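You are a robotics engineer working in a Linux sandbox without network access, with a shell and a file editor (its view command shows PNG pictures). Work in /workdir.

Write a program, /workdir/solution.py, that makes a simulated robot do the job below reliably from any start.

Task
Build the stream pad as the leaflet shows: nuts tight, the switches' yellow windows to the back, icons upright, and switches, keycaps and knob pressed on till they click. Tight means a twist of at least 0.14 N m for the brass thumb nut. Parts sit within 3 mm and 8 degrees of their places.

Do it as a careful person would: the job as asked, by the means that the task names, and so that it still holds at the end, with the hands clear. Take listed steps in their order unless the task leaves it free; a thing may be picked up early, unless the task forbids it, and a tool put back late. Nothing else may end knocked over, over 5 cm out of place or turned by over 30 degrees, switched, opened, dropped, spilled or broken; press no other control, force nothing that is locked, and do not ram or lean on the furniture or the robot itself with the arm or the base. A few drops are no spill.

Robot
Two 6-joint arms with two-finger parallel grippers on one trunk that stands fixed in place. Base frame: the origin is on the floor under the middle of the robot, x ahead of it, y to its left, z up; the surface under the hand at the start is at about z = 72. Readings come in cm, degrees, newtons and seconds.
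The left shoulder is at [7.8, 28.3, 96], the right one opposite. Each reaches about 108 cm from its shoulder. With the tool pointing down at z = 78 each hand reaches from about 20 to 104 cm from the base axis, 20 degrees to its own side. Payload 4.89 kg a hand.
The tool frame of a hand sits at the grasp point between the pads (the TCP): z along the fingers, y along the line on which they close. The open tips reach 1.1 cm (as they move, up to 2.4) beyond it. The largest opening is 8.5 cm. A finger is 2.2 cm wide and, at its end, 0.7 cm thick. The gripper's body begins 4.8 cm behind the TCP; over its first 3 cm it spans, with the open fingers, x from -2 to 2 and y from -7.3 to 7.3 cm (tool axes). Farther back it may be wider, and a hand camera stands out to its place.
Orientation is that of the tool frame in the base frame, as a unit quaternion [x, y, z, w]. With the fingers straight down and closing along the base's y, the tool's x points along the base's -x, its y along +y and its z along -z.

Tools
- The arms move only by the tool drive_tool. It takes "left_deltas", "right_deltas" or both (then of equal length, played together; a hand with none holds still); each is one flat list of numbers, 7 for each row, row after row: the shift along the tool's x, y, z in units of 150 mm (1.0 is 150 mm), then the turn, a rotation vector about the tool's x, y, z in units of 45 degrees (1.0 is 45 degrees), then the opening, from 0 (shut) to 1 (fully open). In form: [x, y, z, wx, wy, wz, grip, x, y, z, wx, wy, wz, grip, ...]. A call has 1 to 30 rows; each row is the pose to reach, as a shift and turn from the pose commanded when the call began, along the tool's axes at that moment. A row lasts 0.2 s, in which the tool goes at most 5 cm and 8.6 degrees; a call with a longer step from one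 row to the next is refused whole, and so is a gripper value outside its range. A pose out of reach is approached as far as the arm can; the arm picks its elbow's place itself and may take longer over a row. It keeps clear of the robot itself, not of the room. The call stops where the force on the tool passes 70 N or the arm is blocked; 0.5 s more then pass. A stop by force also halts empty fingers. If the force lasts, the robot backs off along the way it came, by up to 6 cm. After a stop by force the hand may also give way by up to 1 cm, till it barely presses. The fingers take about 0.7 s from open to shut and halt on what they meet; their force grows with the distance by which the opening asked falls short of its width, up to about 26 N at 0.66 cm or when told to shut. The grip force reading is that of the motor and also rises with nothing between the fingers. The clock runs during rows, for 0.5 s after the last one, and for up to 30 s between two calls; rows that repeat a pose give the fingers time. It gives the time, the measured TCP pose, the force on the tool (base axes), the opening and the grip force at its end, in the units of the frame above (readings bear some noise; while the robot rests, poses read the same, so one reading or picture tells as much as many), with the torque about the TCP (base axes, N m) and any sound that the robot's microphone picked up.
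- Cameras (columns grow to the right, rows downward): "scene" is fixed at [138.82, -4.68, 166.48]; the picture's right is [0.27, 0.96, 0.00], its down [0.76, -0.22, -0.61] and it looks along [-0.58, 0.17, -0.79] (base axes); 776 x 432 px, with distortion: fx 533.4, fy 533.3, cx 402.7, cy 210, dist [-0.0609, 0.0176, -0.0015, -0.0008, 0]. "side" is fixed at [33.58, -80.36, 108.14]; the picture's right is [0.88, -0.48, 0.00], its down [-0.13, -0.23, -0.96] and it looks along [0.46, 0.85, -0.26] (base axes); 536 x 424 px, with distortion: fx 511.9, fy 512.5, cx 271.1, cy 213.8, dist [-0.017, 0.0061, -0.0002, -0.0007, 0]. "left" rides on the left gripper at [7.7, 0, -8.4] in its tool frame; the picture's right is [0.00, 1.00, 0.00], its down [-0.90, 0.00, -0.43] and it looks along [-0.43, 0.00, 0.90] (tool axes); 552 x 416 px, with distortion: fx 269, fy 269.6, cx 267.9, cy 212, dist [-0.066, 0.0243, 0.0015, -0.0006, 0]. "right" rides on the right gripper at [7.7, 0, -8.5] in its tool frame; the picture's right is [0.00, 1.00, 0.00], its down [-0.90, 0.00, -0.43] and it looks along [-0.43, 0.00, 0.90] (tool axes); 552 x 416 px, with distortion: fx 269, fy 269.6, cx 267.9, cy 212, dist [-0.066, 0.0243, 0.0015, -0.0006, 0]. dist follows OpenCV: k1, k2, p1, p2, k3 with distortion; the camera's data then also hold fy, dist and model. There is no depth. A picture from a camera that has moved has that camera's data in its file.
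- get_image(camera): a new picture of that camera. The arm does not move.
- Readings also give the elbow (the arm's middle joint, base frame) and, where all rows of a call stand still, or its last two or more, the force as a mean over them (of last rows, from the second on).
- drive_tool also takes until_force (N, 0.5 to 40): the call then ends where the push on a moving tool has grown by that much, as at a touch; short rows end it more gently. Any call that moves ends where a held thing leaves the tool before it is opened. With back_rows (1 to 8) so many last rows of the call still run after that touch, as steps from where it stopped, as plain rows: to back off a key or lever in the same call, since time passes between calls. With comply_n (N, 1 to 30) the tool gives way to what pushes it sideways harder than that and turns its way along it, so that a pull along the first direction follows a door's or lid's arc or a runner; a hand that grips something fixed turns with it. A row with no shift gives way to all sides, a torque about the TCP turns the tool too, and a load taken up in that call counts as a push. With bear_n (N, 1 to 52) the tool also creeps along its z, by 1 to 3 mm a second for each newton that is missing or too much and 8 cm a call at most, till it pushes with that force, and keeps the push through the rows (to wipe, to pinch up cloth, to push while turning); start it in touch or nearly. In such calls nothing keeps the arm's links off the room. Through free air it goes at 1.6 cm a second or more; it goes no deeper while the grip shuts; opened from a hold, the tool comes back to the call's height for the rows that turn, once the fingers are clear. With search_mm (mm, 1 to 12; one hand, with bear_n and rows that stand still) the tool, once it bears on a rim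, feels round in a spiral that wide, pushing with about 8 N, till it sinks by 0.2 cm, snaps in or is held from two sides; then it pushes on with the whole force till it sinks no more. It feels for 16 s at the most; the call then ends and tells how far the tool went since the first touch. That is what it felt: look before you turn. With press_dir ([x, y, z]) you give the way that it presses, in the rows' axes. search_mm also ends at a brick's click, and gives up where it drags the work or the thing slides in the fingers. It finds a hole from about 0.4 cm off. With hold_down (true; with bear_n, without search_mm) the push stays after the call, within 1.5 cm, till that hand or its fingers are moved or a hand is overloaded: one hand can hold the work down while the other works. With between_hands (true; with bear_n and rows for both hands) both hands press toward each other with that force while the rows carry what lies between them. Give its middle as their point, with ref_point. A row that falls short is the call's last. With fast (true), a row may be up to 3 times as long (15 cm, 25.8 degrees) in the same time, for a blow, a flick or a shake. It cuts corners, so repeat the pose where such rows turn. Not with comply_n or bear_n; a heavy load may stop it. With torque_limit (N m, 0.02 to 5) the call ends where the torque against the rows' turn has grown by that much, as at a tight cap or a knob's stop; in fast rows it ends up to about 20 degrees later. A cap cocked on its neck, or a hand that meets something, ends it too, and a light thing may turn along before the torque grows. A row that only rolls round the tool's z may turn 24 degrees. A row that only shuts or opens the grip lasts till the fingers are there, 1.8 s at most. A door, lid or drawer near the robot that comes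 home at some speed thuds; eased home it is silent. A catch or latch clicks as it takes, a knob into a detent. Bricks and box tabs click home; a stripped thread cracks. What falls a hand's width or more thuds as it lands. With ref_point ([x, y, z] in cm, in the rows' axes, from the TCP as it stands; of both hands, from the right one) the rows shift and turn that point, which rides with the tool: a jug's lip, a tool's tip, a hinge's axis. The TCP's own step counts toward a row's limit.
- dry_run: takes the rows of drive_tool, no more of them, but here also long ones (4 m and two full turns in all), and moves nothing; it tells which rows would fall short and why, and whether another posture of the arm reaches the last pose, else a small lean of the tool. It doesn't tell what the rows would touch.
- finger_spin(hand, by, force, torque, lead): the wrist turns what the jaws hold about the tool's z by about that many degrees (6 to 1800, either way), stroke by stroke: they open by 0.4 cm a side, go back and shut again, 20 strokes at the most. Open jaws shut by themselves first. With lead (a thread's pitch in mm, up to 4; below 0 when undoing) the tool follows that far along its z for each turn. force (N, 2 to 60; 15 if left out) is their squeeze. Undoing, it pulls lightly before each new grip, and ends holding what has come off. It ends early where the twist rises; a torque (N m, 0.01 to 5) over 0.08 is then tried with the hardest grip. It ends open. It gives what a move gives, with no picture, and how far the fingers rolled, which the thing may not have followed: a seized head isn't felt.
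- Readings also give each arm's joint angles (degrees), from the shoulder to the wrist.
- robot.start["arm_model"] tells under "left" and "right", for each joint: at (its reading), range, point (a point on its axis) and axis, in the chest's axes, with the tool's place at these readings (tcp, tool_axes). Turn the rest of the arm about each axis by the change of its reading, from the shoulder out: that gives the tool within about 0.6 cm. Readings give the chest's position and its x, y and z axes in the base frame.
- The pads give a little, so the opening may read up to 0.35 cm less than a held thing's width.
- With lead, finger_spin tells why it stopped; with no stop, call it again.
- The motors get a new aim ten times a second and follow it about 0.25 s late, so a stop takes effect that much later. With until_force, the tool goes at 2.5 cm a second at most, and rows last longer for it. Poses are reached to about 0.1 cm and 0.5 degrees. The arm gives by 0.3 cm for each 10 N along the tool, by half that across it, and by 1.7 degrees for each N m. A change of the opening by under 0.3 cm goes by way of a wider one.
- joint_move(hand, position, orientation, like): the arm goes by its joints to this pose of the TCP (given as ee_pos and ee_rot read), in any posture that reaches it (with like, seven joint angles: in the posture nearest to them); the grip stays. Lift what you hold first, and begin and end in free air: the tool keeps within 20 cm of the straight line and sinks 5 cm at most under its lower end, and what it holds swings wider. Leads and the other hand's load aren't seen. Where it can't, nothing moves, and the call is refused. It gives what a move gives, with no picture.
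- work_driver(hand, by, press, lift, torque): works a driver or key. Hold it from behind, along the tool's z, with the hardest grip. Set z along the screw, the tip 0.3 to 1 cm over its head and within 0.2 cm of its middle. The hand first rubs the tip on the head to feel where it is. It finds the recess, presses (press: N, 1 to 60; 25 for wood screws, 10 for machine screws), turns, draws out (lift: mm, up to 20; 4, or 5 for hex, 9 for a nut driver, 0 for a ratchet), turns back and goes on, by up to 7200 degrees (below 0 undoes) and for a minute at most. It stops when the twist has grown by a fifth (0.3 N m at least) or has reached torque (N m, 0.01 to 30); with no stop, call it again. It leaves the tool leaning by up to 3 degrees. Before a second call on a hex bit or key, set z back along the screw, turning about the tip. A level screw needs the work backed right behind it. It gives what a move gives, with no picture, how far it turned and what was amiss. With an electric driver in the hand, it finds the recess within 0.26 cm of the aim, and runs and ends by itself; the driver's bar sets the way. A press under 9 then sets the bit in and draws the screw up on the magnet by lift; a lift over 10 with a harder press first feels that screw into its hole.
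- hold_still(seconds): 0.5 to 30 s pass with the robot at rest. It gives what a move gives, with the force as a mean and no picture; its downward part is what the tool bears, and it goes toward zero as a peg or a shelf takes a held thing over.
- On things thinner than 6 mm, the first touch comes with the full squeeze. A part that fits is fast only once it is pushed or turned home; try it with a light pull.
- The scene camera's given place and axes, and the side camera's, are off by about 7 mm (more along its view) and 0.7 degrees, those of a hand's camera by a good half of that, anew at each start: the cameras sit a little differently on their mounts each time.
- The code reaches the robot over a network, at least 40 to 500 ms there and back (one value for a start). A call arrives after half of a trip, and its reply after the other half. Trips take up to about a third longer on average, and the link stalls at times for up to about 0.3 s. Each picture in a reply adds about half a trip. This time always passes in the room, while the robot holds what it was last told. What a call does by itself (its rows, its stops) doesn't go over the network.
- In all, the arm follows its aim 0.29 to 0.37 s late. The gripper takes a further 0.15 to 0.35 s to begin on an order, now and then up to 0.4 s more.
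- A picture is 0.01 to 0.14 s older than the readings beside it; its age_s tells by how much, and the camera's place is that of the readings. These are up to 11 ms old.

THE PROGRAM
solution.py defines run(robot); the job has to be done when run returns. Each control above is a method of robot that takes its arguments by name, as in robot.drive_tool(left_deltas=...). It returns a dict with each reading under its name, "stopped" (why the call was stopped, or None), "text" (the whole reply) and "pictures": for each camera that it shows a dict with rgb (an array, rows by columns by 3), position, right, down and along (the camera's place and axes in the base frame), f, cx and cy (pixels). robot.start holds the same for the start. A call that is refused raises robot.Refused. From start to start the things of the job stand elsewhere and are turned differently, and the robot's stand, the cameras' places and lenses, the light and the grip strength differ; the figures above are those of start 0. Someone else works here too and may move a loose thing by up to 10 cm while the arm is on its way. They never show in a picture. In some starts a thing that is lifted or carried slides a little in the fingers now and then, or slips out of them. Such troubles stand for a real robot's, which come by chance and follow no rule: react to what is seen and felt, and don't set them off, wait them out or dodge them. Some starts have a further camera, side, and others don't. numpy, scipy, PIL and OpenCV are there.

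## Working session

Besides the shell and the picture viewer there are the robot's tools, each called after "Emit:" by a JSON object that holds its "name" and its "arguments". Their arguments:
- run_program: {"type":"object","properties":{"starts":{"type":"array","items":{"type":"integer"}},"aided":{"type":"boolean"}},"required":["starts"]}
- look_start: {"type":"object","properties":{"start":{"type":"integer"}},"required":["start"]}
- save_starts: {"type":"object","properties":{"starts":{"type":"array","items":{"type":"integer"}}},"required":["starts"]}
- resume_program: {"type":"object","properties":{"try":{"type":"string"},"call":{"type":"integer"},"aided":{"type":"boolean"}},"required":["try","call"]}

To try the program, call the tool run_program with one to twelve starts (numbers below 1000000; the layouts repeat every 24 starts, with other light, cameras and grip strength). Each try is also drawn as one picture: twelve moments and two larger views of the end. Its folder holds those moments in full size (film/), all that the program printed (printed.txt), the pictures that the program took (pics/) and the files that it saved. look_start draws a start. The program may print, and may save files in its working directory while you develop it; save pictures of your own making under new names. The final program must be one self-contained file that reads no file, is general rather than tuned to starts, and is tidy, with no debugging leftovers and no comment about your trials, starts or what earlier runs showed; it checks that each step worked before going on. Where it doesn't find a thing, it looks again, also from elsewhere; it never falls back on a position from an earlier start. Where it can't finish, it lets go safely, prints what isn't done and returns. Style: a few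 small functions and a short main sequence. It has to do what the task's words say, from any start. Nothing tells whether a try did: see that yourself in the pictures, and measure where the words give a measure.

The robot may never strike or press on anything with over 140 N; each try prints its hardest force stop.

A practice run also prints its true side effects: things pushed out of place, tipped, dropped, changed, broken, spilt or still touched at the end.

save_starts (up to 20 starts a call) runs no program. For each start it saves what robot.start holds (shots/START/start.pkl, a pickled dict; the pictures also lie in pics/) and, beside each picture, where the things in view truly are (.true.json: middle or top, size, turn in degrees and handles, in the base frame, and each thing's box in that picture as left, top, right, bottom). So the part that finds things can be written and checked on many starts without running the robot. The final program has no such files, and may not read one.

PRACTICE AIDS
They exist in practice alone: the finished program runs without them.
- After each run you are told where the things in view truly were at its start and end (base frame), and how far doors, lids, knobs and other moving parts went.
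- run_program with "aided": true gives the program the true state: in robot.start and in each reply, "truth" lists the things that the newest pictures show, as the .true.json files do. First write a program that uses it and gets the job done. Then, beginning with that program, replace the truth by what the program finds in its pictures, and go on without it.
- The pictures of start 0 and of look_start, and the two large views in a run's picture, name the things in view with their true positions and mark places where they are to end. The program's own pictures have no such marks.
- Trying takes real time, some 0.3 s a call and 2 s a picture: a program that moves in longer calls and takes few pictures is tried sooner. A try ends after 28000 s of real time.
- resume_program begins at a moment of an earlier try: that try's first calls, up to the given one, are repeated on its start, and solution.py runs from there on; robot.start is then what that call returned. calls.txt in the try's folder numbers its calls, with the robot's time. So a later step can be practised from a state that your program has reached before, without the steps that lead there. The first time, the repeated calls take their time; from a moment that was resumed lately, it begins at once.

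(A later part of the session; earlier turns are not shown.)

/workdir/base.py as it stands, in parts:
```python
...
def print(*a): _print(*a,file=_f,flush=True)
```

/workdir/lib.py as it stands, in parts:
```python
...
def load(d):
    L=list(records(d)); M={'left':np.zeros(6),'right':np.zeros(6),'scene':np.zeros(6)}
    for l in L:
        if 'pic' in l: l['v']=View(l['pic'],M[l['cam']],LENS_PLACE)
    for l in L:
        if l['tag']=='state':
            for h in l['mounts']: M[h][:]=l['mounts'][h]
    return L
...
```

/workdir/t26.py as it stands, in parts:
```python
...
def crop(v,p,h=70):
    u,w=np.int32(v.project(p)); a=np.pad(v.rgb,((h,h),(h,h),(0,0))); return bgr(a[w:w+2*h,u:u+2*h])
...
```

Emit:
{"name": "run_program", "arguments": {"starts": [132,133,134,135,136,137,138,139,140,141,142,143]}}

```text
start 132: the program ran to its end; ended at 1562 s after 853 calls; force stops 0; side effects: none; picture: runs/036_start132/film.png
truly, at the start (base frame, cm): pad circuit board middle [66.7, 24.5, 74.8], turned -90.0 degrees; plate foam middle [75.7, 24.5, 74.1], turned -90.0 degrees; switch plate middle [84.7, 24.5, 74.0], turned -90.0 degrees; brass thumb nut middle [57.7, 7.4, 72.7], turned 109.0 degrees; brass thumb nut middle [89.4, -2.6, 73.6], turned 44.0 degrees; hot swap switch middle [62.3, -11.4, 73.7], turned -165.0 degrees; hot swap switch middle [73.0, -39.3, 73.7], turned -170.0 degrees; hot swap switch middle [84.8, -22.4, 73.7], turned 29.0 degrees; hot swap switch middle [68.9, -39.0, 73.7], turned -180.0 degrees; hot swap switch middle [73.9, -22.1, 73.7], turned 171.0 degrees; hot swap switch middle [60.3, -35.9, 73.7], turned -97.0 degrees; hot swap switch middle [87.2, -34.4, 73.7], turned -149.0 degrees; red icon keycap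 middle [79.0, -2.3, 73.4], turned -46.0 degrees; orange icon keycap middle [62.6, -1.9, 73.4], turned -161.0 degrees; yellow icon keycap middle [61.7, -31.2, 73.4], turned -114.0 degrees; green icon keycap middle [84.8, -48.1, 72.5], turned -9.0 degrees
truly, at the end (base frame, cm): pad circuit board middle [71.2, -3.4, 75.4], turned -90.0 degrees; plate foam middle [71.1, -3.5, 74.8], turned -90.0 degrees; switch plate middle [71.1, -3.4, 75.1], turned -90.0 degrees; brass thumb nut middle [71.2, 3.5, 75.8], turned 53.0 degrees; brass thumb nut middle [71.1, -10.5, 75.8], turned -3.0 degrees; hot swap switch middle [69.9, -4.6, 75.5], turned -90.0 degrees; hot swap switch middle [69.9, -2.2, 75.5], turned -91.0 degrees; hot swap switch middle [72.3, -2.2, 75.5], turned -90.0 degrees; hot swap switch middle [69.9, 0.2, 75.5], turned -90.0 degrees; hot swap switch middle [72.3, -4.6, 75.5], turned -91.0 degrees; hot swap switch middle [72.3, 0.2, 75.5], turned -90.0 degrees; hot swap switch middle [69.9, -7.0, 75.5], turned -90.0 degrees; red icon keycap middle [72.3, 0.2, 76.3], turned -90.0 degrees; orange icon keycap middle [72.3, -2.2, 76.3], turned -90.0 degrees; yellow icon keycap middle [72.3, -4.6, 76.3], turned -90.0 degrees; green icon keycap middle [69.9, 0.2, 76.3], turned -91.0 degrees

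start 133: the program ran to its end; ended at 1585 s after 916 calls; force stops 0; side effects: none; picture: runs/036_start133/film.png
truly, at the start (base frame, cm): pad circuit board middle [71.7, 39.5, 74.8], turned -90.0 degrees; plate foam middle [80.7, 39.5, 74.1], turned -90.0 degrees; switch plate middle [89.7, 39.5, 74.0], turned -90.0 degrees; brass thumb nut middle [66.4, 21.5, 73.6], turned 6.0 degrees; brass thumb nut middle [103.2, 12.8, 72.7], turned -25.0 degrees; hot swap switch middle [65.2, -0.7, 73.7], turned -61.0 degrees; hot swap switch middle [61.8, -2.8, 72.8], turned 62.0 degrees; hot swap switch middle [69.5, -25.1, 73.7], turned 110.0 degrees; hot swap switch middle [83.2, -9.1, 73.7], turned 93.0 degrees; hot swap switch middle [61.0, 6.1, 72.8], turned 124.0 degrees; hot swap switch middle [97.6, -30.0, 72.7], turned 11.0 degrees; hot swap switch middle [65.6, 3.7, 73.7], turned -140.0 degrees; red icon keycap middle [85.4, 21.1, 73.4], turned 96.0 degrees; orange icon keycap middle [99.4, 1.8, 72.5], turned -172.0 degrees; yellow icon keycap middle [93.7, -20.7, 73.4], turned 134.0 degrees; green icon keycap middle [102.9, -30.7, 72.5], turned 4.0 degrees
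truly, at the end (base frame, cm): pad circuit board middle [76.1, 11.5, 75.4], turned -89.0 degrees; plate foam middle [76.0, 11.6, 74.8], turned -89.0 degrees; switch plate middle [76.0, 11.7, 75.1], turned -89.0 degrees; brass thumb nut middle [75.9, 18.6, 75.8], turned -18.0 degrees; brass thumb nut middle [76.1, 4.6, 75.8], turned -42.0 degrees; hot swap switch middle [77.2, 15.3, 75.5], turned -89.0 degrees; hot swap switch middle [77.2, 12.9, 75.5], turned -89.0 degrees; hot swap switch middle [74.8, 15.3, 75.5], turned -90.0 degrees; hot swap switch middle [74.9, 8.1, 75.5], turned -89.0 degrees; hot swap switch middle [77.3, 10.5, 75.5], turned -89.0 degrees; hot swap switch middle [74.8, 12.9, 75.5], turned -89.0 degrees; hot swap switch middle [74.9, 10.5, 75.5], turned -88.0 degrees; red icon keycap middle [77.2, 15.3, 76.3], turned -89.0 degrees; orange icon keycap middle [77.2, 12.9, 76.3], turned -89.0 degrees; yellow icon keycap middle [77.3, 10.5, 76.3], turned -90.0 degrees; green icon keycap middle [74.8, 15.3, 76.3], turned -90.0 degrees

start 134: the program ran to its end; ended at 1544 s after 864 calls; force stops 0; side effects: none; picture: runs/036_start134/film.png
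truly, at the start (base frame, cm): pad circuit board middle [71.7, 39.5, 74.8], turned -90.0 degrees; plate foam middle [80.7, 39.5, 74.1], turned -90.0 degrees; switch plate middle [89.7, 39.5, 74.0], turned -90.0 degrees; brass thumb nut middle [58.3, 3.4, 72.7], turned -92.0 degrees; brass thumb nut middle [68.3, 12.9, 73.6], turned -35.0 degrees; hot swap switch middle [91.3, 21.8, 73.7], turned 71.0 degrees; hot swap switch middle [94.7, 6.7, 73.7], turned -58.0 degrees; hot swap switch middle [81.7, 0.0, 73.7], turned 133.0 degrees; hot swap switch middle [70.0, -13.3, 73.7], turned 176.0 degrees; hot swap switch middle [67.7, -16.5, 73.7], turned 163.0 degrees; hot swap switch middle [85.1, 7.2, 73.7], turned 84.0 degrees; hot swap switch middle [76.1, -25.2, 73.7], turned -55.0 degrees; red icon keycap middle [75.9, -28.9, 72.5], turned -56.0 degrees; orange icon keycap middle [60.9, 15.1, 72.5], turned 14.0 degrees; yellow icon keycap middle [88.9, -8.8, 73.4], turned 50.0 degrees; green icon keycap middle [81.6, -8.3, 73.4], turned -169.0 degrees
truly, at the end (base frame, cm): pad circuit board middle [76.2, 11.5, 75.4], turned -90.0 degrees; plate foam middle [76.1, 11.6, 74.8], turned -90.0 degrees; switch plate middle [76.1, 11.6, 75.1], turned -90.0 degrees; brass thumb nut middle [76.1, 18.5, 75.8], turned -124.0 degrees; brass thumb nut middle [76.1, 4.5, 75.8], turned -72.0 degrees; hot swap switch middle [74.9, 10.4, 75.5], turned -90.0 degrees; hot swap switch middle [74.9, 8.0, 75.5], turned -90.0 degrees; hot swap switch middle [77.3, 10.4, 75.5], turned -90.0 degrees; hot swap switch middle [74.9, 15.2, 75.5], turned -90.0 degrees; hot swap switch middle [77.3, 12.8, 75.5], turned -90.0 degrees; hot swap switch middle [74.9, 12.8, 75.5], turned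 -90.0 degrees; hot swap switch middle [77.3, 15.2, 75.5], turned -91.0 degrees; red icon keycap middle [77.3, 15.2, 76.3], turned -90.0 degrees; orange icon keycap middle [77.3, 12.8, 76.3], turned -90.0 degrees; yellow icon keycap middle [77.3, 10.4, 76.3], turned -91.0 degrees; green icon keycap middle [74.9, 15.2, 76.3], turned -91.0 degrees

start 135: the program ran to its end; ended at 1610 s after 971 calls; force stops 0; side effects: none; picture: runs/036_start135/film.png
truly, at the start (base frame, cm): pad circuit board middle [76.7, 44.5, 74.8], turned -90.0 degrees; plate foam middle [85.7, 44.5, 74.1], turned -90.0 degrees; switch plate middle [94.7, 44.5, 74.0], turned -90.0 degrees; brass thumb nut middle [69.8, 25.9, 73.6], turned 5.0 degrees; brass thumb nut middle [71.0, 46.6, 73.6], turned 137.0 degrees; hot swap switch middle [92.3, 24.4, 73.7], turned 68.0 degrees; hot swap switch middle [71.1, 7.9, 73.7], turned 103.0 degrees; hot swap switch middle [75.8, 5.1, 73.7], turned -70.0 degrees; hot swap switch middle [98.8, -23.1, 72.8], turned 130.0 degrees; hot swap switch middle [89.5, -24.5, 72.8], turned 84.0 degrees; hot swap switch middle [92.3, -0.7, 73.7], turned 12.0 degrees; hot swap switch middle [85.1, -13.7, 73.7], turned -117.0 degrees; red icon keycap middle [65.4, 10.9, 72.5], turned -131.0 degrees; orange icon keycap middle [65.5, 16.1, 72.5], turned -55.0 degrees; yellow icon keycap middle [81.7, -16.9, 73.4], turned -96.0 degrees; green icon keycap middle [68.7, -0.1, 72.9], turned -100.0 degrees
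truly, at the end (base frame, cm): pad circuit board middle [81.0, 16.5, 75.4], turned -91.0 degrees; plate foam middle [81.1, 16.6, 74.8], turned -91.0 degrees; switch plate middle [81.1, 16.6, 75.1], turned -91.0 degrees; brass thumb nut middle [81.2, 23.6, 75.8], turned -38.0 degrees; brass thumb nut middle [81.0, 9.6, 75.8], turned 75.0 degrees; hot swap switch middle [82.3, 20.2, 75.5], turned -90.0 degrees; hot swap switch middle [79.9, 15.4, 75.5], turned -90.0 degrees; hot swap switch middle [82.3, 17.8, 75.5], turned -91.0 degrees; hot swap switch middle [79.9, 20.2, 75.5], turned -90.0 degrees; hot swap switch middle [79.9, 17.8, 75.5], turned -91.0 degrees; hot swap switch middle [79.9, 13.0, 75.5], turned -91.0 degrees; red icon keycap middle [82.3, 20.2, 76.3], turned -91.0 degrees; orange icon keycap middle [82.3, 17.8, 76.3], turned -90.0 degrees; yellow icon keycap middle [82.3, 15.4, 76.3], turned -91.0 degrees; green icon keycap middle [79.9, 20.2, 76.3], turned -91.0 degrees; blue icon keycap middle [79.9, 17.8, 76.3], turned -91.0 degrees

start 136: the program ran to its end; ended at 1802 s after 912 calls; force stops 0; side effects: none; picture: runs/036_start136/film.png
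truly, at the start (base frame, cm): pad circuit board middle [71.7, 29.5, 74.8], turned -90.0 degrees; plate foam middle [80.7, 29.5, 74.1], turned -90.0 degrees; switch plate middle [89.7, 29.5, 74.0], turned -90.0 degrees; brass thumb nut middle [59.4, -1.6, 72.7], turned 11.0 degrees; brass thumb nut middle [88.3, 12.7, 73.6], turned -48.0 degrees; hot swap switch middle [76.4, -30.7, 73.7], turned 47.0 degrees; hot swap switch middle [66.5, -15.5, 73.7], turned 102.0 degrees; hot swap switch middle [87.8, -39.9, 72.8], turned -123.0 degrees; hot swap switch middle [62.1, -18.2, 72.8], turned 107.0 degrees; hot swap switch middle [83.5, -10.4, 73.7], turned -161.0 degrees; hot swap switch middle [92.1, -7.7, 73.7], turned 42.0 degrees; hot swap switch middle [79.8, -12.6, 73.7], turned 125.0 degrees; red icon keycap middle [68.1, 4.6, 73.4], turned -77.0 degrees; orange icon keycap middle [96.0, -35.5, 73.4], turned 173.0 degrees; yellow icon keycap middle [97.3, 1.1, 73.0], turned -91.0 degrees; green icon keycap middle [93.4, -30.9, 73.4], turned -16.0 degrees
truly, at the end (base frame, cm): pad circuit board middle [76.1, 1.5, 75.4], turned -90.0 degrees; plate foam middle [76.1, 1.6, 74.8], turned -90.0 degrees; switch plate middle [76.1, 1.6, 75.1], turned -90.0 degrees; brass thumb nut middle [76.1, 8.6, 75.8], turned -12.0 degrees; brass thumb nut middle [76.1, -5.4, 75.8], turned -107.0 degrees; hot swap switch middle [77.3, 2.8, 75.5], turned -90.0 degrees; hot swap switch middle [77.3, 5.2, 75.5], turned -91.0 degrees; hot swap switch middle [77.3, 0.4, 75.5], turned -90.0 degrees; hot swap switch middle [74.9, 2.8, 75.5], turned -90.0 degrees; hot swap switch middle [74.9, 0.4, 75.5], turned -90.0 degrees; hot swap switch middle [74.9, -2.0, 75.5], turned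 -90.0 degrees; hot swap switch middle [74.9, 5.2, 75.5], turned -90.0 degrees; red icon keycap middle [77.3, 5.2, 76.3], turned -90.0 degrees; orange icon keycap middle [77.3, 2.8, 76.3], turned -91.0 degrees; yellow icon keycap middle [77.3, 0.4, 76.3], turned -91.0 degrees; green icon keycap middle [74.9, 5.2, 76.3], turned -94.0 degrees

start 137: the program ran to its end; ended at 1568 s after 847 calls; force stops 0; side effects: none; picture: runs/036_start137/film.png
truly, at the start (base frame, cm): pad circuit board middle [71.7, 29.5, 74.8], turned -90.0 degrees; plate foam middle [80.7, 29.5, 74.1], turned -90.0 degrees; switch plate middle [89.7, 29.5, 74.0], turned -90.0 degrees; brass thumb nut middle [89.7, 9.3, 73.6], turned -99.0 degrees; brass thumb nut middle [66.3, 32.7, 73.6], turned 66.0 degrees; hot swap switch middle [74.3, -31.5, 73.7], turned -60.0 degrees; hot swap switch middle [70.3, -5.5, 73.7], turned 114.0 degrees; hot swap switch middle [96.3, -21.9, 73.7], turned -164.0 degrees; hot swap switch middle [98.9, -25.1, 72.8], turned 65.0 degrees; hot swap switch middle [77.6, -28.1, 73.7], turned 140.0 degrees; hot swap switch middle [84.0, -2.4, 73.7], turned 130.0 degrees; hot swap switch middle [88.8, -0.9, 73.7], turned 94.0 degrees; red icon keycap middle [94.4, -25.5, 73.4], turned 123.0 degrees; orange icon keycap middle [85.4, 5.9, 73.4], turned -9.0 degrees; yellow icon keycap middle [60.4, -23.4, 72.5], turned 82.0 degrees; green icon keycap middle [60.6, -1.1, 72.5], turned 93.0 degrees
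truly, at the end (base frame, cm): pad circuit board middle [76.2, 1.6, 75.4], turned -90.0 degrees; plate foam middle [76.3, 1.6, 74.8], turned -90.0 degrees; switch plate middle [76.3, 1.7, 75.1], turned -90.0 degrees; brass thumb nut middle [76.2, 8.6, 75.8], turned -118.0 degrees; brass thumb nut middle [76.2, -5.4, 75.8], turned -35.0 degrees; hot swap switch middle [77.5, 5.3, 75.5], turned -90.0 degrees; hot swap switch middle [75.1, 5.3, 75.5], turned -90.0 degrees; hot swap switch middle [75.1, -1.9, 75.5], turned -90.0 degrees; hot swap switch middle [75.1, 2.9, 75.5], turned -90.0 degrees; hot swap switch middle [77.5, 2.9, 75.5], turned -90.0 degrees; hot swap switch middle [77.5, 0.5, 75.5], turned -90.0 degrees; hot swap switch middle [75.1, 0.5, 75.5], turned -90.0 degrees; red icon keycap middle [77.5, 5.3, 76.3], turned -90.0 degrees; orange icon keycap middle [77.5, 2.9, 76.3], turned -90.0 degrees; yellow icon keycap middle [77.5, 0.5, 76.3], turned -89.0 degrees; green icon keycap middle [75.1, 5.3, 76.3], turned -90.0 degrees

start 138: the program ran to its end; ended at 1595 s after 796 calls; force stops 0; side effects: none; picture: runs/036_start138/film.png
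truly, at the start (base frame, cm): pad circuit board middle [71.7, 29.5, 74.8], turned -90.0 degrees; plate foam middle [80.7, 29.5, 74.1], turned -90.0 degrees; switch plate middle [89.7, 29.5, 74.0], turned -90.0 degrees; brass thumb nut middle [65.4, 8.1, 73.6], turned -146.0 degrees; brass thumb nut middle [80.7, 14.7, 73.6], turned 28.0 degrees; hot swap switch middle [71.3, -16.0, 73.7], turned -161.0 degrees; hot swap switch middle [85.8, -4.2, 73.7], turned -104.0 degrees; hot swap switch middle [82.6, -16.0, 73.7], turned -14.0 degrees; hot swap switch middle [67.7, -15.9, 73.7], turned -101.0 degrees; hot swap switch middle [94.7, -0.1, 73.7], turned 155.0 degrees; hot swap switch middle [91.9, -38.5, 72.8], turned -173.0 degrees; hot swap switch middle [95.2, -13.1, 73.7], turned -2.0 degrees; red icon keycap middle [70.1, 2.1, 73.4], turned 22.0 degrees; orange icon keycap middle [67.2, -20.5, 73.4], turned -67.0 degrees; yellow icon keycap middle [67.6, -5.7, 73.4], turned 31.0 degrees; green icon keycap middle [76.6, -11.3, 73.4], turned -116.0 degrees
truly, at the end (base frame, cm): pad circuit board middle [76.1, 1.5, 75.4], turned -90.0 degrees; plate foam middle [76.2, 1.6, 74.8], turned -90.0 degrees; switch plate middle [76.1, 1.6, 75.1], turned -90.0 degrees; brass thumb nut middle [76.1, 8.6, 75.8], turned -162.0 degrees; brass thumb nut middle [76.2, -5.4, 75.8], turned -39.0 degrees; hot swap switch middle [74.9, 0.4, 75.5], turned -90.0 degrees; hot swap switch middle [77.3, 2.8, 75.5], turned -90.0 degrees; hot swap switch middle [77.3, 0.4, 75.5], turned -90.0 degrees; hot swap switch middle [74.9, 5.2, 75.5], turned -90.0 degrees; hot swap switch middle [77.3, 5.2, 75.5], turned -89.0 degrees; hot swap switch middle [75.0, -2.0, 75.5],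 turned -90.0 degrees; hot swap switch middle [74.9, 2.8, 75.5], turned -90.0 degrees; red icon keycap middle [77.3, 5.2, 76.3], turned -90.0 degrees; orange icon keycap middle [77.3, 2.8, 76.3], turned -90.0 degrees; yellow icon keycap middle [77.3, 0.4, 76.3], turned -90.0 degrees; green icon keycap middle [74.9, 5.2, 76.3], turned -90.0 degrees

start 139: the program ran to its end; ended at 3715 s after 2223 calls; force stops 0; side effects: none; picture: runs/036_start139/film.png
truly, at the start (base frame, cm): pad circuit board middle [66.7, 24.5, 74.8], turned -90.0 degrees; plate foam middle [75.7, 24.5, 74.1], turned -90.0 degrees; switch plate middle [84.7, 24.5, 74.0], turned -90.0 degrees; brass thumb nut middle [93.0, 13.6, 73.0], turned -84.0 degrees; brass thumb nut middle [64.5, 3.8, 73.6], turned 139.0 degrees; hot swap switch middle [86.6, 2.4, 73.7], turned 105.0 degrees; hot swap switch middle [64.5, -38.9, 73.7], turned -173.0 degrees; hot swap switch middle [91.0, -28.3, 73.7], turned 48.0 degrees; hot swap switch middle [80.8, -14.7, 73.7], turned 117.0 degrees; hot swap switch middle [58.3, -25.6, 72.8], turned 5.0 degrees; hot swap switch middle [75.3, -44.0, 72.8], turned 135.0 degrees; hot swap switch middle [57.7, -20.5, 72.8], turned 96.0 degrees; red icon keycap middle [64.5, -24.6, 73.4], turned -48.0 degrees; orange icon keycap middle [100.1, -41.6, 72.5], turned -12.0 degrees; yellow icon keycap middle [89.7, -32.5, 73.4], turned 10.0 degrees; green icon keycap middle [85.4, -16.9, 73.4], turned 87.0 degrees
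truly, at the end (base frame, cm): pad circuit board middle [71.5, -3.2, 75.4], turned -90.0 degrees; plate foam middle [71.5, -3.3, 74.8], turned -90.0 degrees; switch plate middle [71.5, -3.3, 75.1], turned -90.0 degrees; brass thumb nut middle [71.5, -10.3, 75.8], turned 121.0 degrees; brass thumb nut middle [71.5, 3.7, 75.8], turned 103.0 degrees; hot swap switch middle [72.7, -2.1, 75.5], turned -91.0 degrees; hot swap switch middle [70.3, -2.1, 75.5], turned -91.0 degrees; hot swap switch middle [70.3, -6.9, 75.5], turned -91.0 degrees; hot swap switch middle [72.7, -4.5, 75.5], turned -90.0 degrees; hot swap switch middle [70.3, -4.5, 75.5], turned -89.0 degrees; hot swap switch middle [70.3, 0.3, 75.4], turned 90.0 degrees; hot swap switch middle [72.7, 0.3, 75.5], turned -89.0 degrees; red icon keycap middle [64.7, -24.8, 73.4], turned -48.0 degrees; orange icon keycap middle [100.1, -41.6, 72.5], turned -12.0 degrees; yellow icon keycap middle [89.9, -32.7, 73.4], turned 10.0 degrees; green icon keycap middle [85.6, -17.1, 73.4], turned 87.0 degrees
Stopped: a part on the pad doesn't click. Not done: yellow keycap, orange keycap, red keycap, purple keycap, green keycap, blue keycap, pink keycap, knob, last check.

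start 140: the program ran to its end; ended at 3517 s after 2240 calls; force stops 0; side effects: none; picture: runs/036_start140/film.png
truly, at the start (base frame, cm): pad circuit board middle [66.7, 34.5, 74.8], turned -90.0 degrees; plate foam middle [75.7, 34.5, 74.1], turned -90.0 degrees; switch plate middle [84.7, 34.5, 74.0], turned -90.0 degrees; brass thumb nut middle [56.5, 16.0, 72.7], turned -49.0 degrees; brass thumb nut middle [56.9, 26.5, 72.7], turned -121.0 degrees; hot swap switch middle [90.3, -34.5, 72.8], turned -22.0 degrees; hot swap switch middle [63.0, -24.5, 73.7], turned -9.0 degrees; hot swap switch middle [80.8, 3.4, 73.7], turned 35.0 degrees; hot swap switch middle [90.2, -8.1, 73.7], turned 159.0 degrees; hot swap switch middle [94.0, -12.4, 72.7], turned -34.0 degrees; hot swap switch middle [92.6, -19.5, 72.8], turned -178.0 degrees; hot swap switch middle [66.0, -17.1, 73.7], turned 130.0 degrees; red icon keycap middle [67.5, -28.4, 73.4], turned 94.0 degrees; orange icon keycap middle [81.6, -32.7, 72.8], turned 97.0 degrees; yellow icon keycap middle [62.2, 8.3, 73.4], turned -20.0 degrees; green icon keycap middle [89.6, 7.2, 73.4], turned 123.0 degrees
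truly, at the end (base frame, cm): pad circuit board middle [71.5, 6.4, 75.4], turned -89.0 degrees; plate foam middle [71.5, 6.5, 74.8], turned -89.0 degrees; switch plate middle [71.5, 6.5, 75.1], turned -89.0 degrees; brass thumb nut middle [71.4, 13.5, 75.8], turned -69.0 degrees; brass thumb nut middle [71.5, -0.5, 75.8], turned -178.0 degrees; hot swap switch middle [72.7, 5.3, 75.5], turned -90.0 degrees; hot swap switch middle [70.2, 10.0, 75.5], turned -89.0 degrees; hot swap switch middle [72.6, 7.7, 75.4], turned -90.0 degrees; hot swap switch middle [72.6, 10.1, 75.5], turned -89.0 degrees; hot swap switch middle [70.3, 7.6, 75.5], turned -90.0 degrees; hot swap switch middle [70.3, 2.8, 75.5], turned -89.0 degrees; hot swap switch middle [70.3, 5.2, 75.5], turned -90.0 degrees; red icon keycap middle [67.7, -28.5, 73.4], turned 94.0 degrees; orange icon keycap middle [81.6, -32.7, 72.8], turned 97.0 degrees; yellow icon keycap middle [62.4, 8.2, 73.4], turned -20.0 degrees; green icon keycap middle [89.8, 7.1, 73.4], turned 123.0 degrees
Stopped: a part on the pad doesn't click. Not done: yellow keycap, orange keycap, red keycap, purple keycap, green keycap, blue keycap, pink keycap, knob, last check.

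start 141: the program ran to its end; ended at 2025 s after 1005 calls; force stops 0; side effects: none; picture: runs/036_start141/film.png
truly, at the start (base frame, cm): pad circuit board middle [71.7, 29.5, 74.8], turned -90.0 degrees; plate foam middle [80.7, 29.5, 74.1], turned -90.0 degrees; switch plate middle [89.7, 29.5, 74.0], turned -90.0 degrees; brass thumb nut middle [69.0, -9.6, 73.6], turned 178.0 degrees; brass thumb nut middle [71.2, 14.8, 73.6], turned -113.0 degrees; hot swap switch middle [92.6, -31.8, 73.7], turned -2.0 degrees; hot swap switch middle [87.9, -18.1, 73.7], turned -44.0 degrees; hot swap switch middle [67.9, -26.3, 73.7], turned -61.0 degrees; hot swap switch middle [98.9, -22.8, 72.8], turned 78.0 degrees; hot swap switch middle [66.7, -5.0, 73.7], turned 158.0 degrees; hot swap switch middle [84.0, 1.7, 73.7], turned 1.0 degrees; hot swap switch middle [91.5, -14.6, 73.7], turned -151.0 degrees; red icon keycap middle [69.9, 5.1, 73.4], turned -73.0 degrees; orange icon keycap middle [99.6, -32.7, 72.5], turned 16.0 degrees; yellow icon keycap middle [58.0, -7.3, 72.5], turned -3.0 degrees; green icon keycap middle [102.8, -12.5, 72.5], turned -51.0 degrees
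truly, at the end (base frame, cm): pad circuit board middle [76.0, 1.5, 75.4], turned -89.0 degrees; plate foam middle [75.9, 1.4, 74.8], turned -89.0 degrees; switch plate middle [75.9, 1.4, 75.1], turned -89.0 degrees; brass thumb nut middle [76.0, -5.5, 75.8], turned 149.0 degrees; brass thumb nut middle [75.8, 8.5, 75.8], turned -133.0 degrees; hot swap switch middle [74.7, -2.2, 75.5], turned -89.0 degrees; hot swap switch middle [74.6, 5.0, 75.5], turned -89.0 degrees; hot swap switch middle [74.7, 0.2, 75.5], turned -89.0 degrees; hot swap switch middle [74.7, 2.6, 75.5], turned -89.0 degrees; hot swap switch middle [77.1, 2.6, 75.5], turned -89.0 degrees; hot swap switch middle [77.1, 0.2, 75.5], turned -89.0 degrees; hot swap switch middle [77.0, 5.0, 75.5], turned -88.0 degrees; red icon keycap middle [77.0, 5.0, 76.3], turned -89.0 degrees; orange icon keycap middle [77.1, 2.6, 76.3], turned -89.0 degrees; yellow icon keycap middle [77.1, 0.2, 76.3], turned -89.0 degrees; green icon keycap middle [74.6, 5.0, 76.3], turned -88.0 degrees

start 142: the program ran to its end; ended at 1592 s after 924 calls; force stops 0; side effects: none; picture: runs/036_start142/film.png
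truly, at the start (base frame, cm): pad circuit board middle [71.7, 29.5, 74.8], turned -90.0 degrees; plate foam middle [80.7, 29.5, 74.1], turned -90.0 degrees; switch plate middle [89.7, 29.5, 74.0], turned -90.0 degrees; brass thumb nut middle [63.8, 18.0, 72.9], turned -99.0 degrees; brass thumb nut middle [67.6, -12.9, 73.6], turned 93.0 degrees; hot swap switch middle [71.1, -22.5, 73.7], turned 136.0 degrees; hot swap switch middle [60.9, -17.5, 72.8], turned 67.0 degrees; hot swap switch middle [77.4, -13.7, 73.7], turned 147.0 degrees; hot swap switch middle [71.5, -38.4, 72.7], turned 9.0 degrees; hot swap switch middle [66.0, -28.5, 73.7], turned -43.0 degrees; hot swap switch middle [90.0, -39.5, 72.8], turned -33.0 degrees; hot swap switch middle [90.0, 3.9, 73.7], turned -20.0 degrees; red icon keycap middle [78.9, -39.5, 72.5], turned 133.0 degrees; orange icon keycap middle [96.5, -2.1, 73.4], turned -65.0 degrees; yellow icon keycap middle [69.3, 1.8, 73.4], turned -4.0 degrees; green icon keycap middle [82.5, 2.9, 73.4], turned 105.0 degrees
truly, at the end (base frame, cm): pad circuit board middle [76.2, 1.5, 75.4], turned -90.0 degrees; plate foam middle [76.1, 1.5, 74.8], turned -91.0 degrees; switch plate middle [76.2, 1.5, 75.1], turned -91.0 degrees; brass thumb nut middle [76.1, -5.5, 75.8], turned 47.0 degrees; brass thumb nut middle [76.2, 8.5, 75.8], turned 78.0 degrees; hot swap switch middle [74.9, 0.3, 75.5], turned -91.0 degrees; hot swap switch middle [77.3, 0.3, 75.5], turned -90.0 degrees; hot swap switch middle [75.0, 5.1, 75.5], turned -91.0 degrees; hot swap switch middle [74.9, -2.1, 75.5], turned -90.0 degrees; hot swap switch middle [77.4, 5.1, 75.5], turned -91.0 degrees; hot swap switch middle [77.4, 2.7, 75.5], turned -90.0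 degrees; hot swap switch middle [75.0, 2.7, 75.5], turned -91.0 degrees; red icon keycap middle [77.4, 5.1, 76.3], turned -90.0 degrees; orange icon keycap middle [77.4, 2.7, 76.3], turned -90.0 degrees; yellow icon keycap middle [77.3, 0.3, 76.3], turned -91.0 degrees; green icon keycap middle [75.0, 5.1, 76.3], turned -90.0 degrees

start 143: the program ran to its end; ended at 1565 s after 913 calls; force stops 0; side effects: none; picture: runs/036_start143/film.png
truly, at the start (base frame, cm): pad circuit board middle [71.7, 29.5, 74.8], turned -90.0 degrees; plate foam middle [80.7, 29.5, 74.1], turned -90.0 degrees; switch plate middle [89.7, 29.5, 74.0], turned -90.0 degrees; brass thumb nut middle [68.5, 12.7, 73.6], turned 35.0 degrees; brass thumb nut middle [66.1, 26.2, 73.6], turned -178.0 degrees; hot swap switch middle [70.5, 3.2, 73.7], turned 7.0 degrees; hot swap switch middle [99.0, 3.0, 72.8], turned 15.0 degrees; hot swap switch middle [96.1, -2.2, 73.7], turned -177.0 degrees; hot swap switch middle [72.7, -24.6, 73.7], turned 37.0 degrees; hot swap switch middle [99.0, -25.3, 72.8], turned 158.0 degrees; hot swap switch middle [85.2, -4.2, 73.7], turned -44.0 degrees; hot swap switch middle [70.8, -36.2, 73.7], turned -116.0 degrees; red icon keycap middle [59.8, 3.1, 72.5], turned -164.0 degrees; orange icon keycap middle [65.8, 1.1, 73.4], turned 133.0 degrees; yellow icon keycap middle [87.6, -8.3, 73.4], turned -135.0 degrees; green icon keycap middle [66.0, -12.7, 73.4], turned 55.0 degrees
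truly, at the end (base frame, cm): pad circuit board middle [76.2, 1.4, 75.4], turned -90.0 degrees; plate foam middle [76.2, 1.4, 74.8], turned -90.0 degrees; switch plate middle [76.2, 1.4, 75.1], turned -90.0 degrees; brass thumb nut middle [76.2, 8.5, 75.8], turned -17.0 degrees; brass thumb nut middle [76.2, -5.5, 75.8], turned 164.0 degrees; hot swap switch middle [75.1, 5.0, 75.5], turned -91.0 degrees; hot swap switch middle [75.1, 2.6, 75.5], turned -90.0 degrees; hot swap switch middle [75.0, 0.2, 75.5], turned -90.0 degrees; hot swap switch middle [77.5, 5.0, 75.5], turned -92.0 degrees; hot swap switch middle [75.0, -2.2, 75.5], turned -90.0 degrees; hot swap switch middle [77.4, 0.2, 75.5], turned -90.0 degrees; hot swap switch middle [77.5, 2.6, 75.5], turned -90.0 degrees; red icon keycap middle [77.5, 5.0, 76.3], turned -91.0 degrees; orange icon keycap middle [77.5, 2.6, 76.3], turned -90.0 degrees; yellow icon keycap middle [77.4, 0.2, 76.3], turned -90.0 degrees; green icon keycap middle [75.1, 5.0, 76.3], turned -88.0 degrees
```

```bash
cd /workdir; head -c 700 runs/036_start140/calls.txt; echo; for s in 139 140; do echo "== $s"; grep -a -n -i "snap\|pop\|left the tool\|crack\|thud" runs/036_start$s/calls.txt | cut -c1-200 | head -20; done; for s in 132 133 134 135 136 137 138 139 140 141 142 143; do echo "$s slips $(grep -aic 'left the tool' runs/036_start$s/calls.txt) thuds $(grep -aic thud runs/036_start$s/calls.txt) $(cat runs/036_start$s/printed.txt | cut -c1-60)"; done; grep -a '! wall' runs/0[12]*/log.txt | awk '$3>900' | cut -c1-70 | tail -30
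python3 - <<'P'
from PIL import Image,ImageDraw
import glob
o=Image.new('RGB',(1600,1080))
for i,s in enumerate(range(132,144)):
    f=sorted(glob.glob(f'runs/036_start{s}/pics/*_left.png'),key=lambda p:int(p.split('/')[-1].split('_')[0]))
    m=Image.open(f[-2]).convert('RGB').crop((168,110,368,290)).resize((400,360),Image.LANCZOS)
    ImageDraw.Draw(m).text((5,5),str(s),fill=(255,0,0))
    o.paste(m,((i%4)*400,(i//4)*360))
o.save('tmp/ends.png')
P
```

```text
1 1.5 s drive_tool
2 3.6 s drive_tool
3 3.7 s get_image
4 5.2 s drive_tool
5 5.3 s get_image
6 6.8 s drive_tool
7 6.8 s get_image
8 8.2 s drive_tool
9 8.3 s get_image
10 10.4 s drive_tool
11 12.8 s drive_tool
12 12.8 s get_image
13 14.4 s drive_tool
14 14.5 s get_image
15 15.6 s drive_tool
16 15.7 s get_image
17 17.1 s drive_tool
18 17.1 s get_image
19 19.2 s drive_tool
20 19.3 s get_image
21 24.2 s drive_tool
22 24.2 s get_image
23 26.2 s drive_tool
24 26.3 s get_image
25 28.4 s drive_tool
26 28.6 s get_image
27 30.4 s drive_tool
28 30.4 s get_image
29 32.0 s drive_tool
30 32.1 s get_image
31 34.8 s drive_tool
32 34.8 s get_image
33 37.9 s drive_tool
34 40.4 s drive_tool
35 40.4 s get_image
== 139
== 140
132 slips 0 thuds 0 
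133 slips 0 thuds 0 
134 slips 0 thuds 0 
135 slips 0 thuds 0 
136 slips 0 thuds 0 
137 slips 0 thuds 0 
138 slips 0 thuds 0 
139 slips 0 thuds 0 Stopped: a part on the pad doesn't click. Not done: yellow k
140 slips 0 thuds 0 Stopped: a part on the pad doesn't click. Not done: yellow k
141 slips 0 thuds 0 
142 slips 0 thuds 0 
143 slips 0 thuds 0 
runs/012_start0/log.txt:! wall 1223 cpu 1
runs/017_start0/log.txt:! wall 1559 cpu 22
runs/018_start0/log.txt:! wall 2582 cpu 34
runs/019_start2/log.txt:! wall 4925 cpu 724
runs/019_start3/log.txt:! wall 2810 cpu 44
runs/019_start9/log.txt:! wall 2755 cpu 67
runs/020_start2/log.txt:! wall 1959 cpu 2
runs/022_start2/log.txt:! wall 1012 cpu 74
runs/024_start13/log.txt:! wall 4506 cpu 224
runs/024_start15/log.txt:! wall 3643 cpu 125
runs/024_start16/log.txt:! wall 1001 cpu 25
runs/024_start17/log.txt:! wall 2700 cpu 49
runs/024_start18/log.txt:! wall 2950 cpu 61
runs/024_start19/log.txt:! wall 3667 cpu 129
runs/024_start20/log.txt:! wall 3205 cpu 127
runs/024_start21/log.txt:! wall 3285 cpu 123
runs/024_start23/log.txt:! wall 3190 cpu 95
runs/024_start24/log.txt:! wall 4254 cpu 187
runs/027_start13/log.txt:! wall 4040 cpu 134
runs/027_start14/log.txt:! wall 5381 cpu 217
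runs/027_start16/log.txt:! wall 3914 cpu 128
runs/027_start19/log.txt:! wall 4950 cpu 170
runs/027_start22/log.txt:! wall 3181 cpu 75
runs/027_start24/log.txt:! wall 5064 cpu 199
runs/027_start49/log.txt:! wall 3220 cpu 96
runs/027_start50/log.txt:! wall 4521 cpu 168
runs/027_start51/log.txt:! wall 1394 cpu 78
runs/027_start52/log.txt:! wall 2787 cpu 63
runs/027_start53/log.txt:! wall 5401 cpu 351
```

View /workdir/tmp/ends.png

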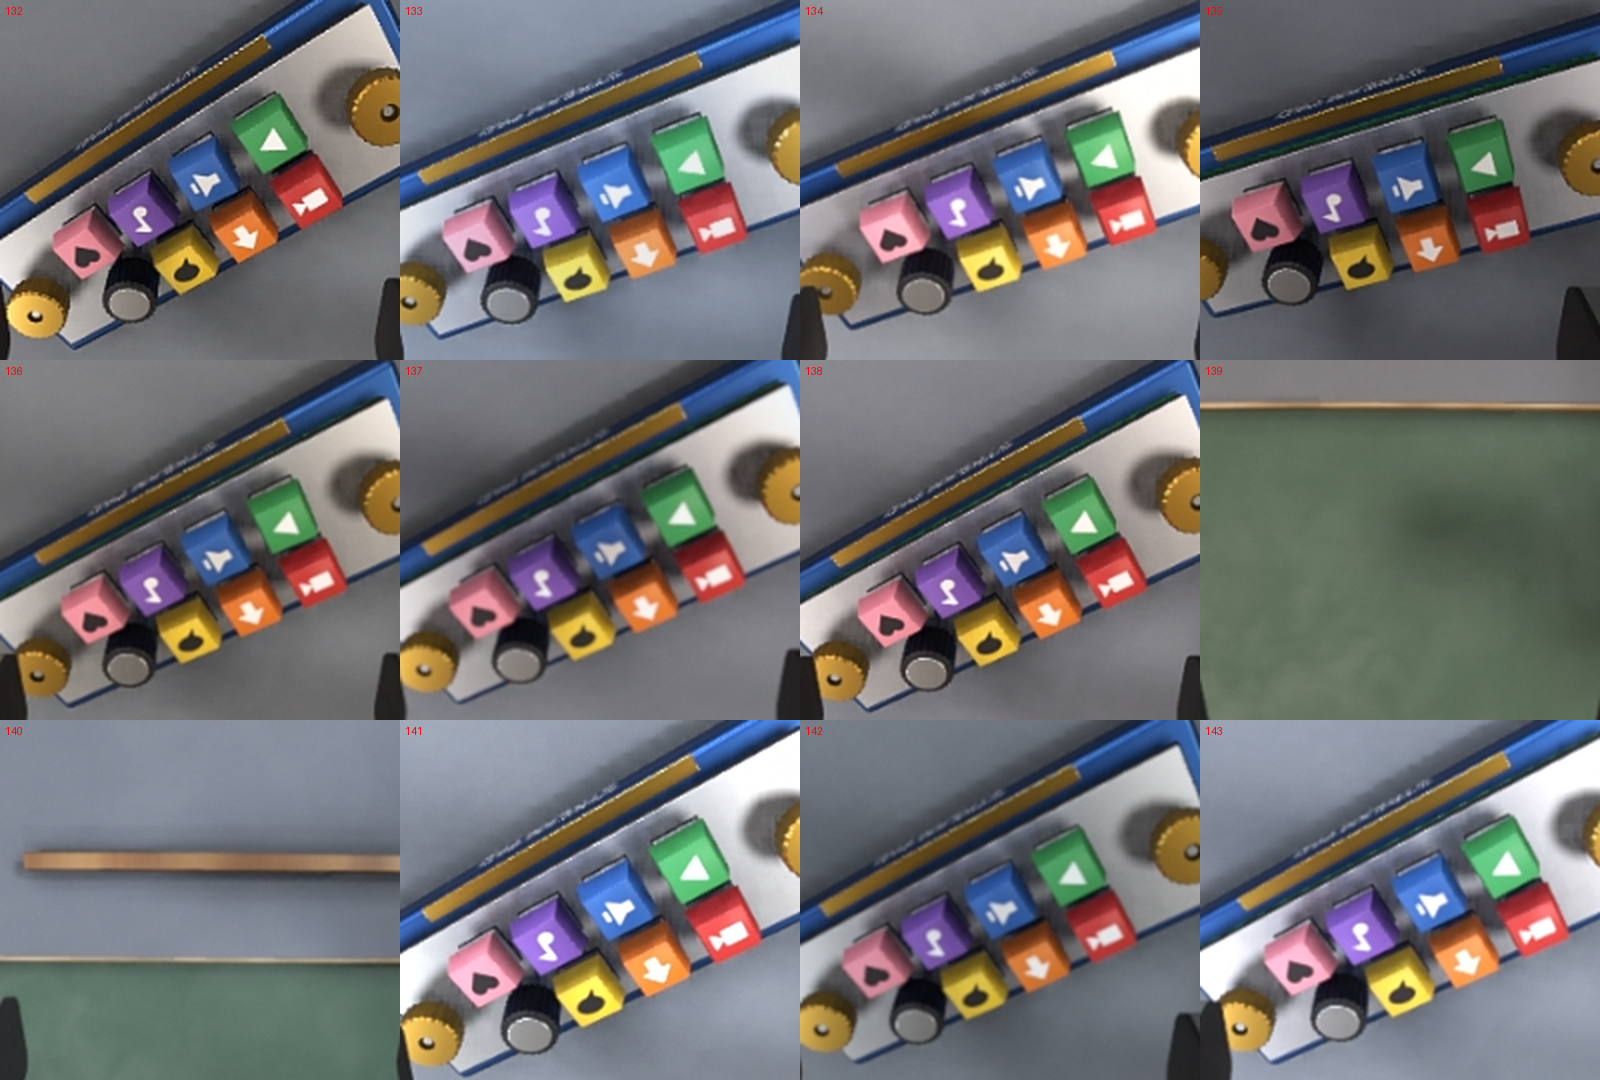

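```bash
cd /workdir && python3 - <<'P'
from PIL import Image,ImageDraw
import glob,json,numpy as np
o=Image.new('RGB',(1620,960))
for r,(s,c) in enumerate(((139,(71.5,-3.3,75)),(140,(71.5,6.5,75)))):
    f=sorted(glob.glob(f'runs/036_start{s}/pics/*_left.png'),key=lambda p:int(p.split('/')[-1].split('_')[0]))
    k=[]
    for p in f:
        j=json.load(open(p[:-4]+'.json')); d=np.array(c)-j['position']
        if np.linalg.norm(d)<23 and d@j['along']/np.linalg.norm(d)>0.95 and np.linalg.norm(d)>17: k.append(p)
    print(s,len(f),[p.split('/')[-1][:-9] for p in k][-6:])
    for i,p in enumerate(k[-3:]):
        m=Image.open(p).convert('RGB').crop((178,115,358,275)).resize((540,480),Image.LANCZOS)
        ImageDraw.Draw(m).text((5,5),f"{s} {p.split('/')[-1]}",fill=(255,0,0)); o.paste(m,(i*540,r*480))
o.save('tmp/fail.png')
P
grep -n "def bring_in" -A32 src/i_grasp.py; grep -n "def fetch" -A22 src/i_grasp.py; grep -n "def fit_upright" -A14 src/e_fit.py
```

```text
139 194 ['2037', '2039', '2041', '2164', '2166', '2168']
140 205 ['2053', '2055', '2057', '2182', '2184', '2186']
155:def bring_in(bench, part, rough=False):
156-    """Move a part that lies tipped, hemmed in or far off to where it can be taken from straight above."""
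157-    options = list(righting_grasps(bench, part, rough)) or list(righting_grasps(bench, part, not rough))
158-    if not options:
159-        bench.loose.remove(part)
160-        raise Trouble(f"no way to grip the {part.kind}")
161-    grasp, axes, pitch = bench.pick(options, part.place)
162-    log("! bring in", grasp.hand.name, grasp.offset, round(grasp.opening, 2), "tool y z", grasp.tool_for(part.place, axes)[1].T[1:].ravel(), "end", pitch, "room %.2f" % room(bench, grasp, (part.place, axes), bench.boxes(part), grasp.opening))
163-    take_part(bench, part, grasp, axes, rough)
164-    set_down(bench, part, grasp, pitch)
165-
166-
167-def fetch(bench, kind, spot):
168-    """Take up a part of that kind, upright and ready for its seat. Returns it, the grasp and its turn on the seat."""
169-    for attempt in range(6):
170-        part, seat = bench.find(kind), bench.seat(kind, spot)
171-        log("! found", kind, part.place, "tilt %.0f yaw %.0f score %.1f" % (part.tilt, heading(part.axes), part.score))
172-        well_seen = attempt > 0 or part.score > 1.8 * LEAST_SCORE[kind] or kind != "switch"
173-        plan = part.tilt < 1 and well_seen and bench.setbacks(part.place) < 2 and fitting_grasp(bench, part, seat)
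174-        if plan:
175-            take_part(bench, part, *plan[:2])
176-            return part, plan[0], seat.axes.T @ plan[2]
177-        bring_in(bench, part)
178-    raise Trouble(f"the {kind} won't stand upright")
167:def fetch(bench, kind, spot):
168-    """Take up a part of that kind, upright and ready for its seat. Returns it, the grasp and its turn on the seat."""
169-    for attempt in range(6):
170-        part, seat = bench.find(kind), bench.seat(kind, spot)
171-        log("! found", kind, part.place, "tilt %.0f yaw %.0f score %.1f" % (part.tilt, heading(part.axes), part.score))
172-        well_seen = attempt > 0 or part.score > 1.8 * LEAST_SCORE[kind] or kind != "switch"
173-        plan = part.tilt < 1 and well_seen and bench.setbacks(part.place) < 2 and fitting_grasp(bench, part, seat)
174-        if plan:
175-            take_part(bench, part, *plan[:2])
176-            return part, plan[0], seat.axes.T @ plan[2]
177-        bring_in(bench, part)
178-    raise Trouble(f"the {kind} won't stand upright")
122:def fit_upright(sights, shape, middle):
123-    """The score and the pose that best explain the sights if the part stands upright at that height."""
124-    turns = turn(np.outer(np.arange(0, 90, 15), Z))
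125-    places = np.tile(middle, (len(turns), 1))
126-    _, places, turns = climb(sights, shape, places, turns, np.geomspace(0.3, 0.08, 6), (X, Y), (Z,), 400)
127-    poses = best_quarter(sights, shape, places[:3], turns[:3])
128-    return [column[0] for column in climb(sights, shape, *poses, np.geomspace(0.08, 0.015, 8), (X, Y), (Z,))]
129-
130-
131-def fit_pose(sights, shape, middle, shifts=(X, Y, Z)):
132-    """The score and the pose that best explain the sights, however the part lies."""
133-    tops = turn(swing(Z, np.r_[[Z], sphere_points(60)]))
134-    turns = tops[:, None] @ turn(np.outer(np.arange(0, 360, 22.5) if shape.square else [0], Z))
135-    places = np.tile(middle, (len(tops), 1))
136-    scores = total_score(sights, shape, places.repeat(turns.shape[1], 0), turns.reshape(-1, 3, 3), 300)
```

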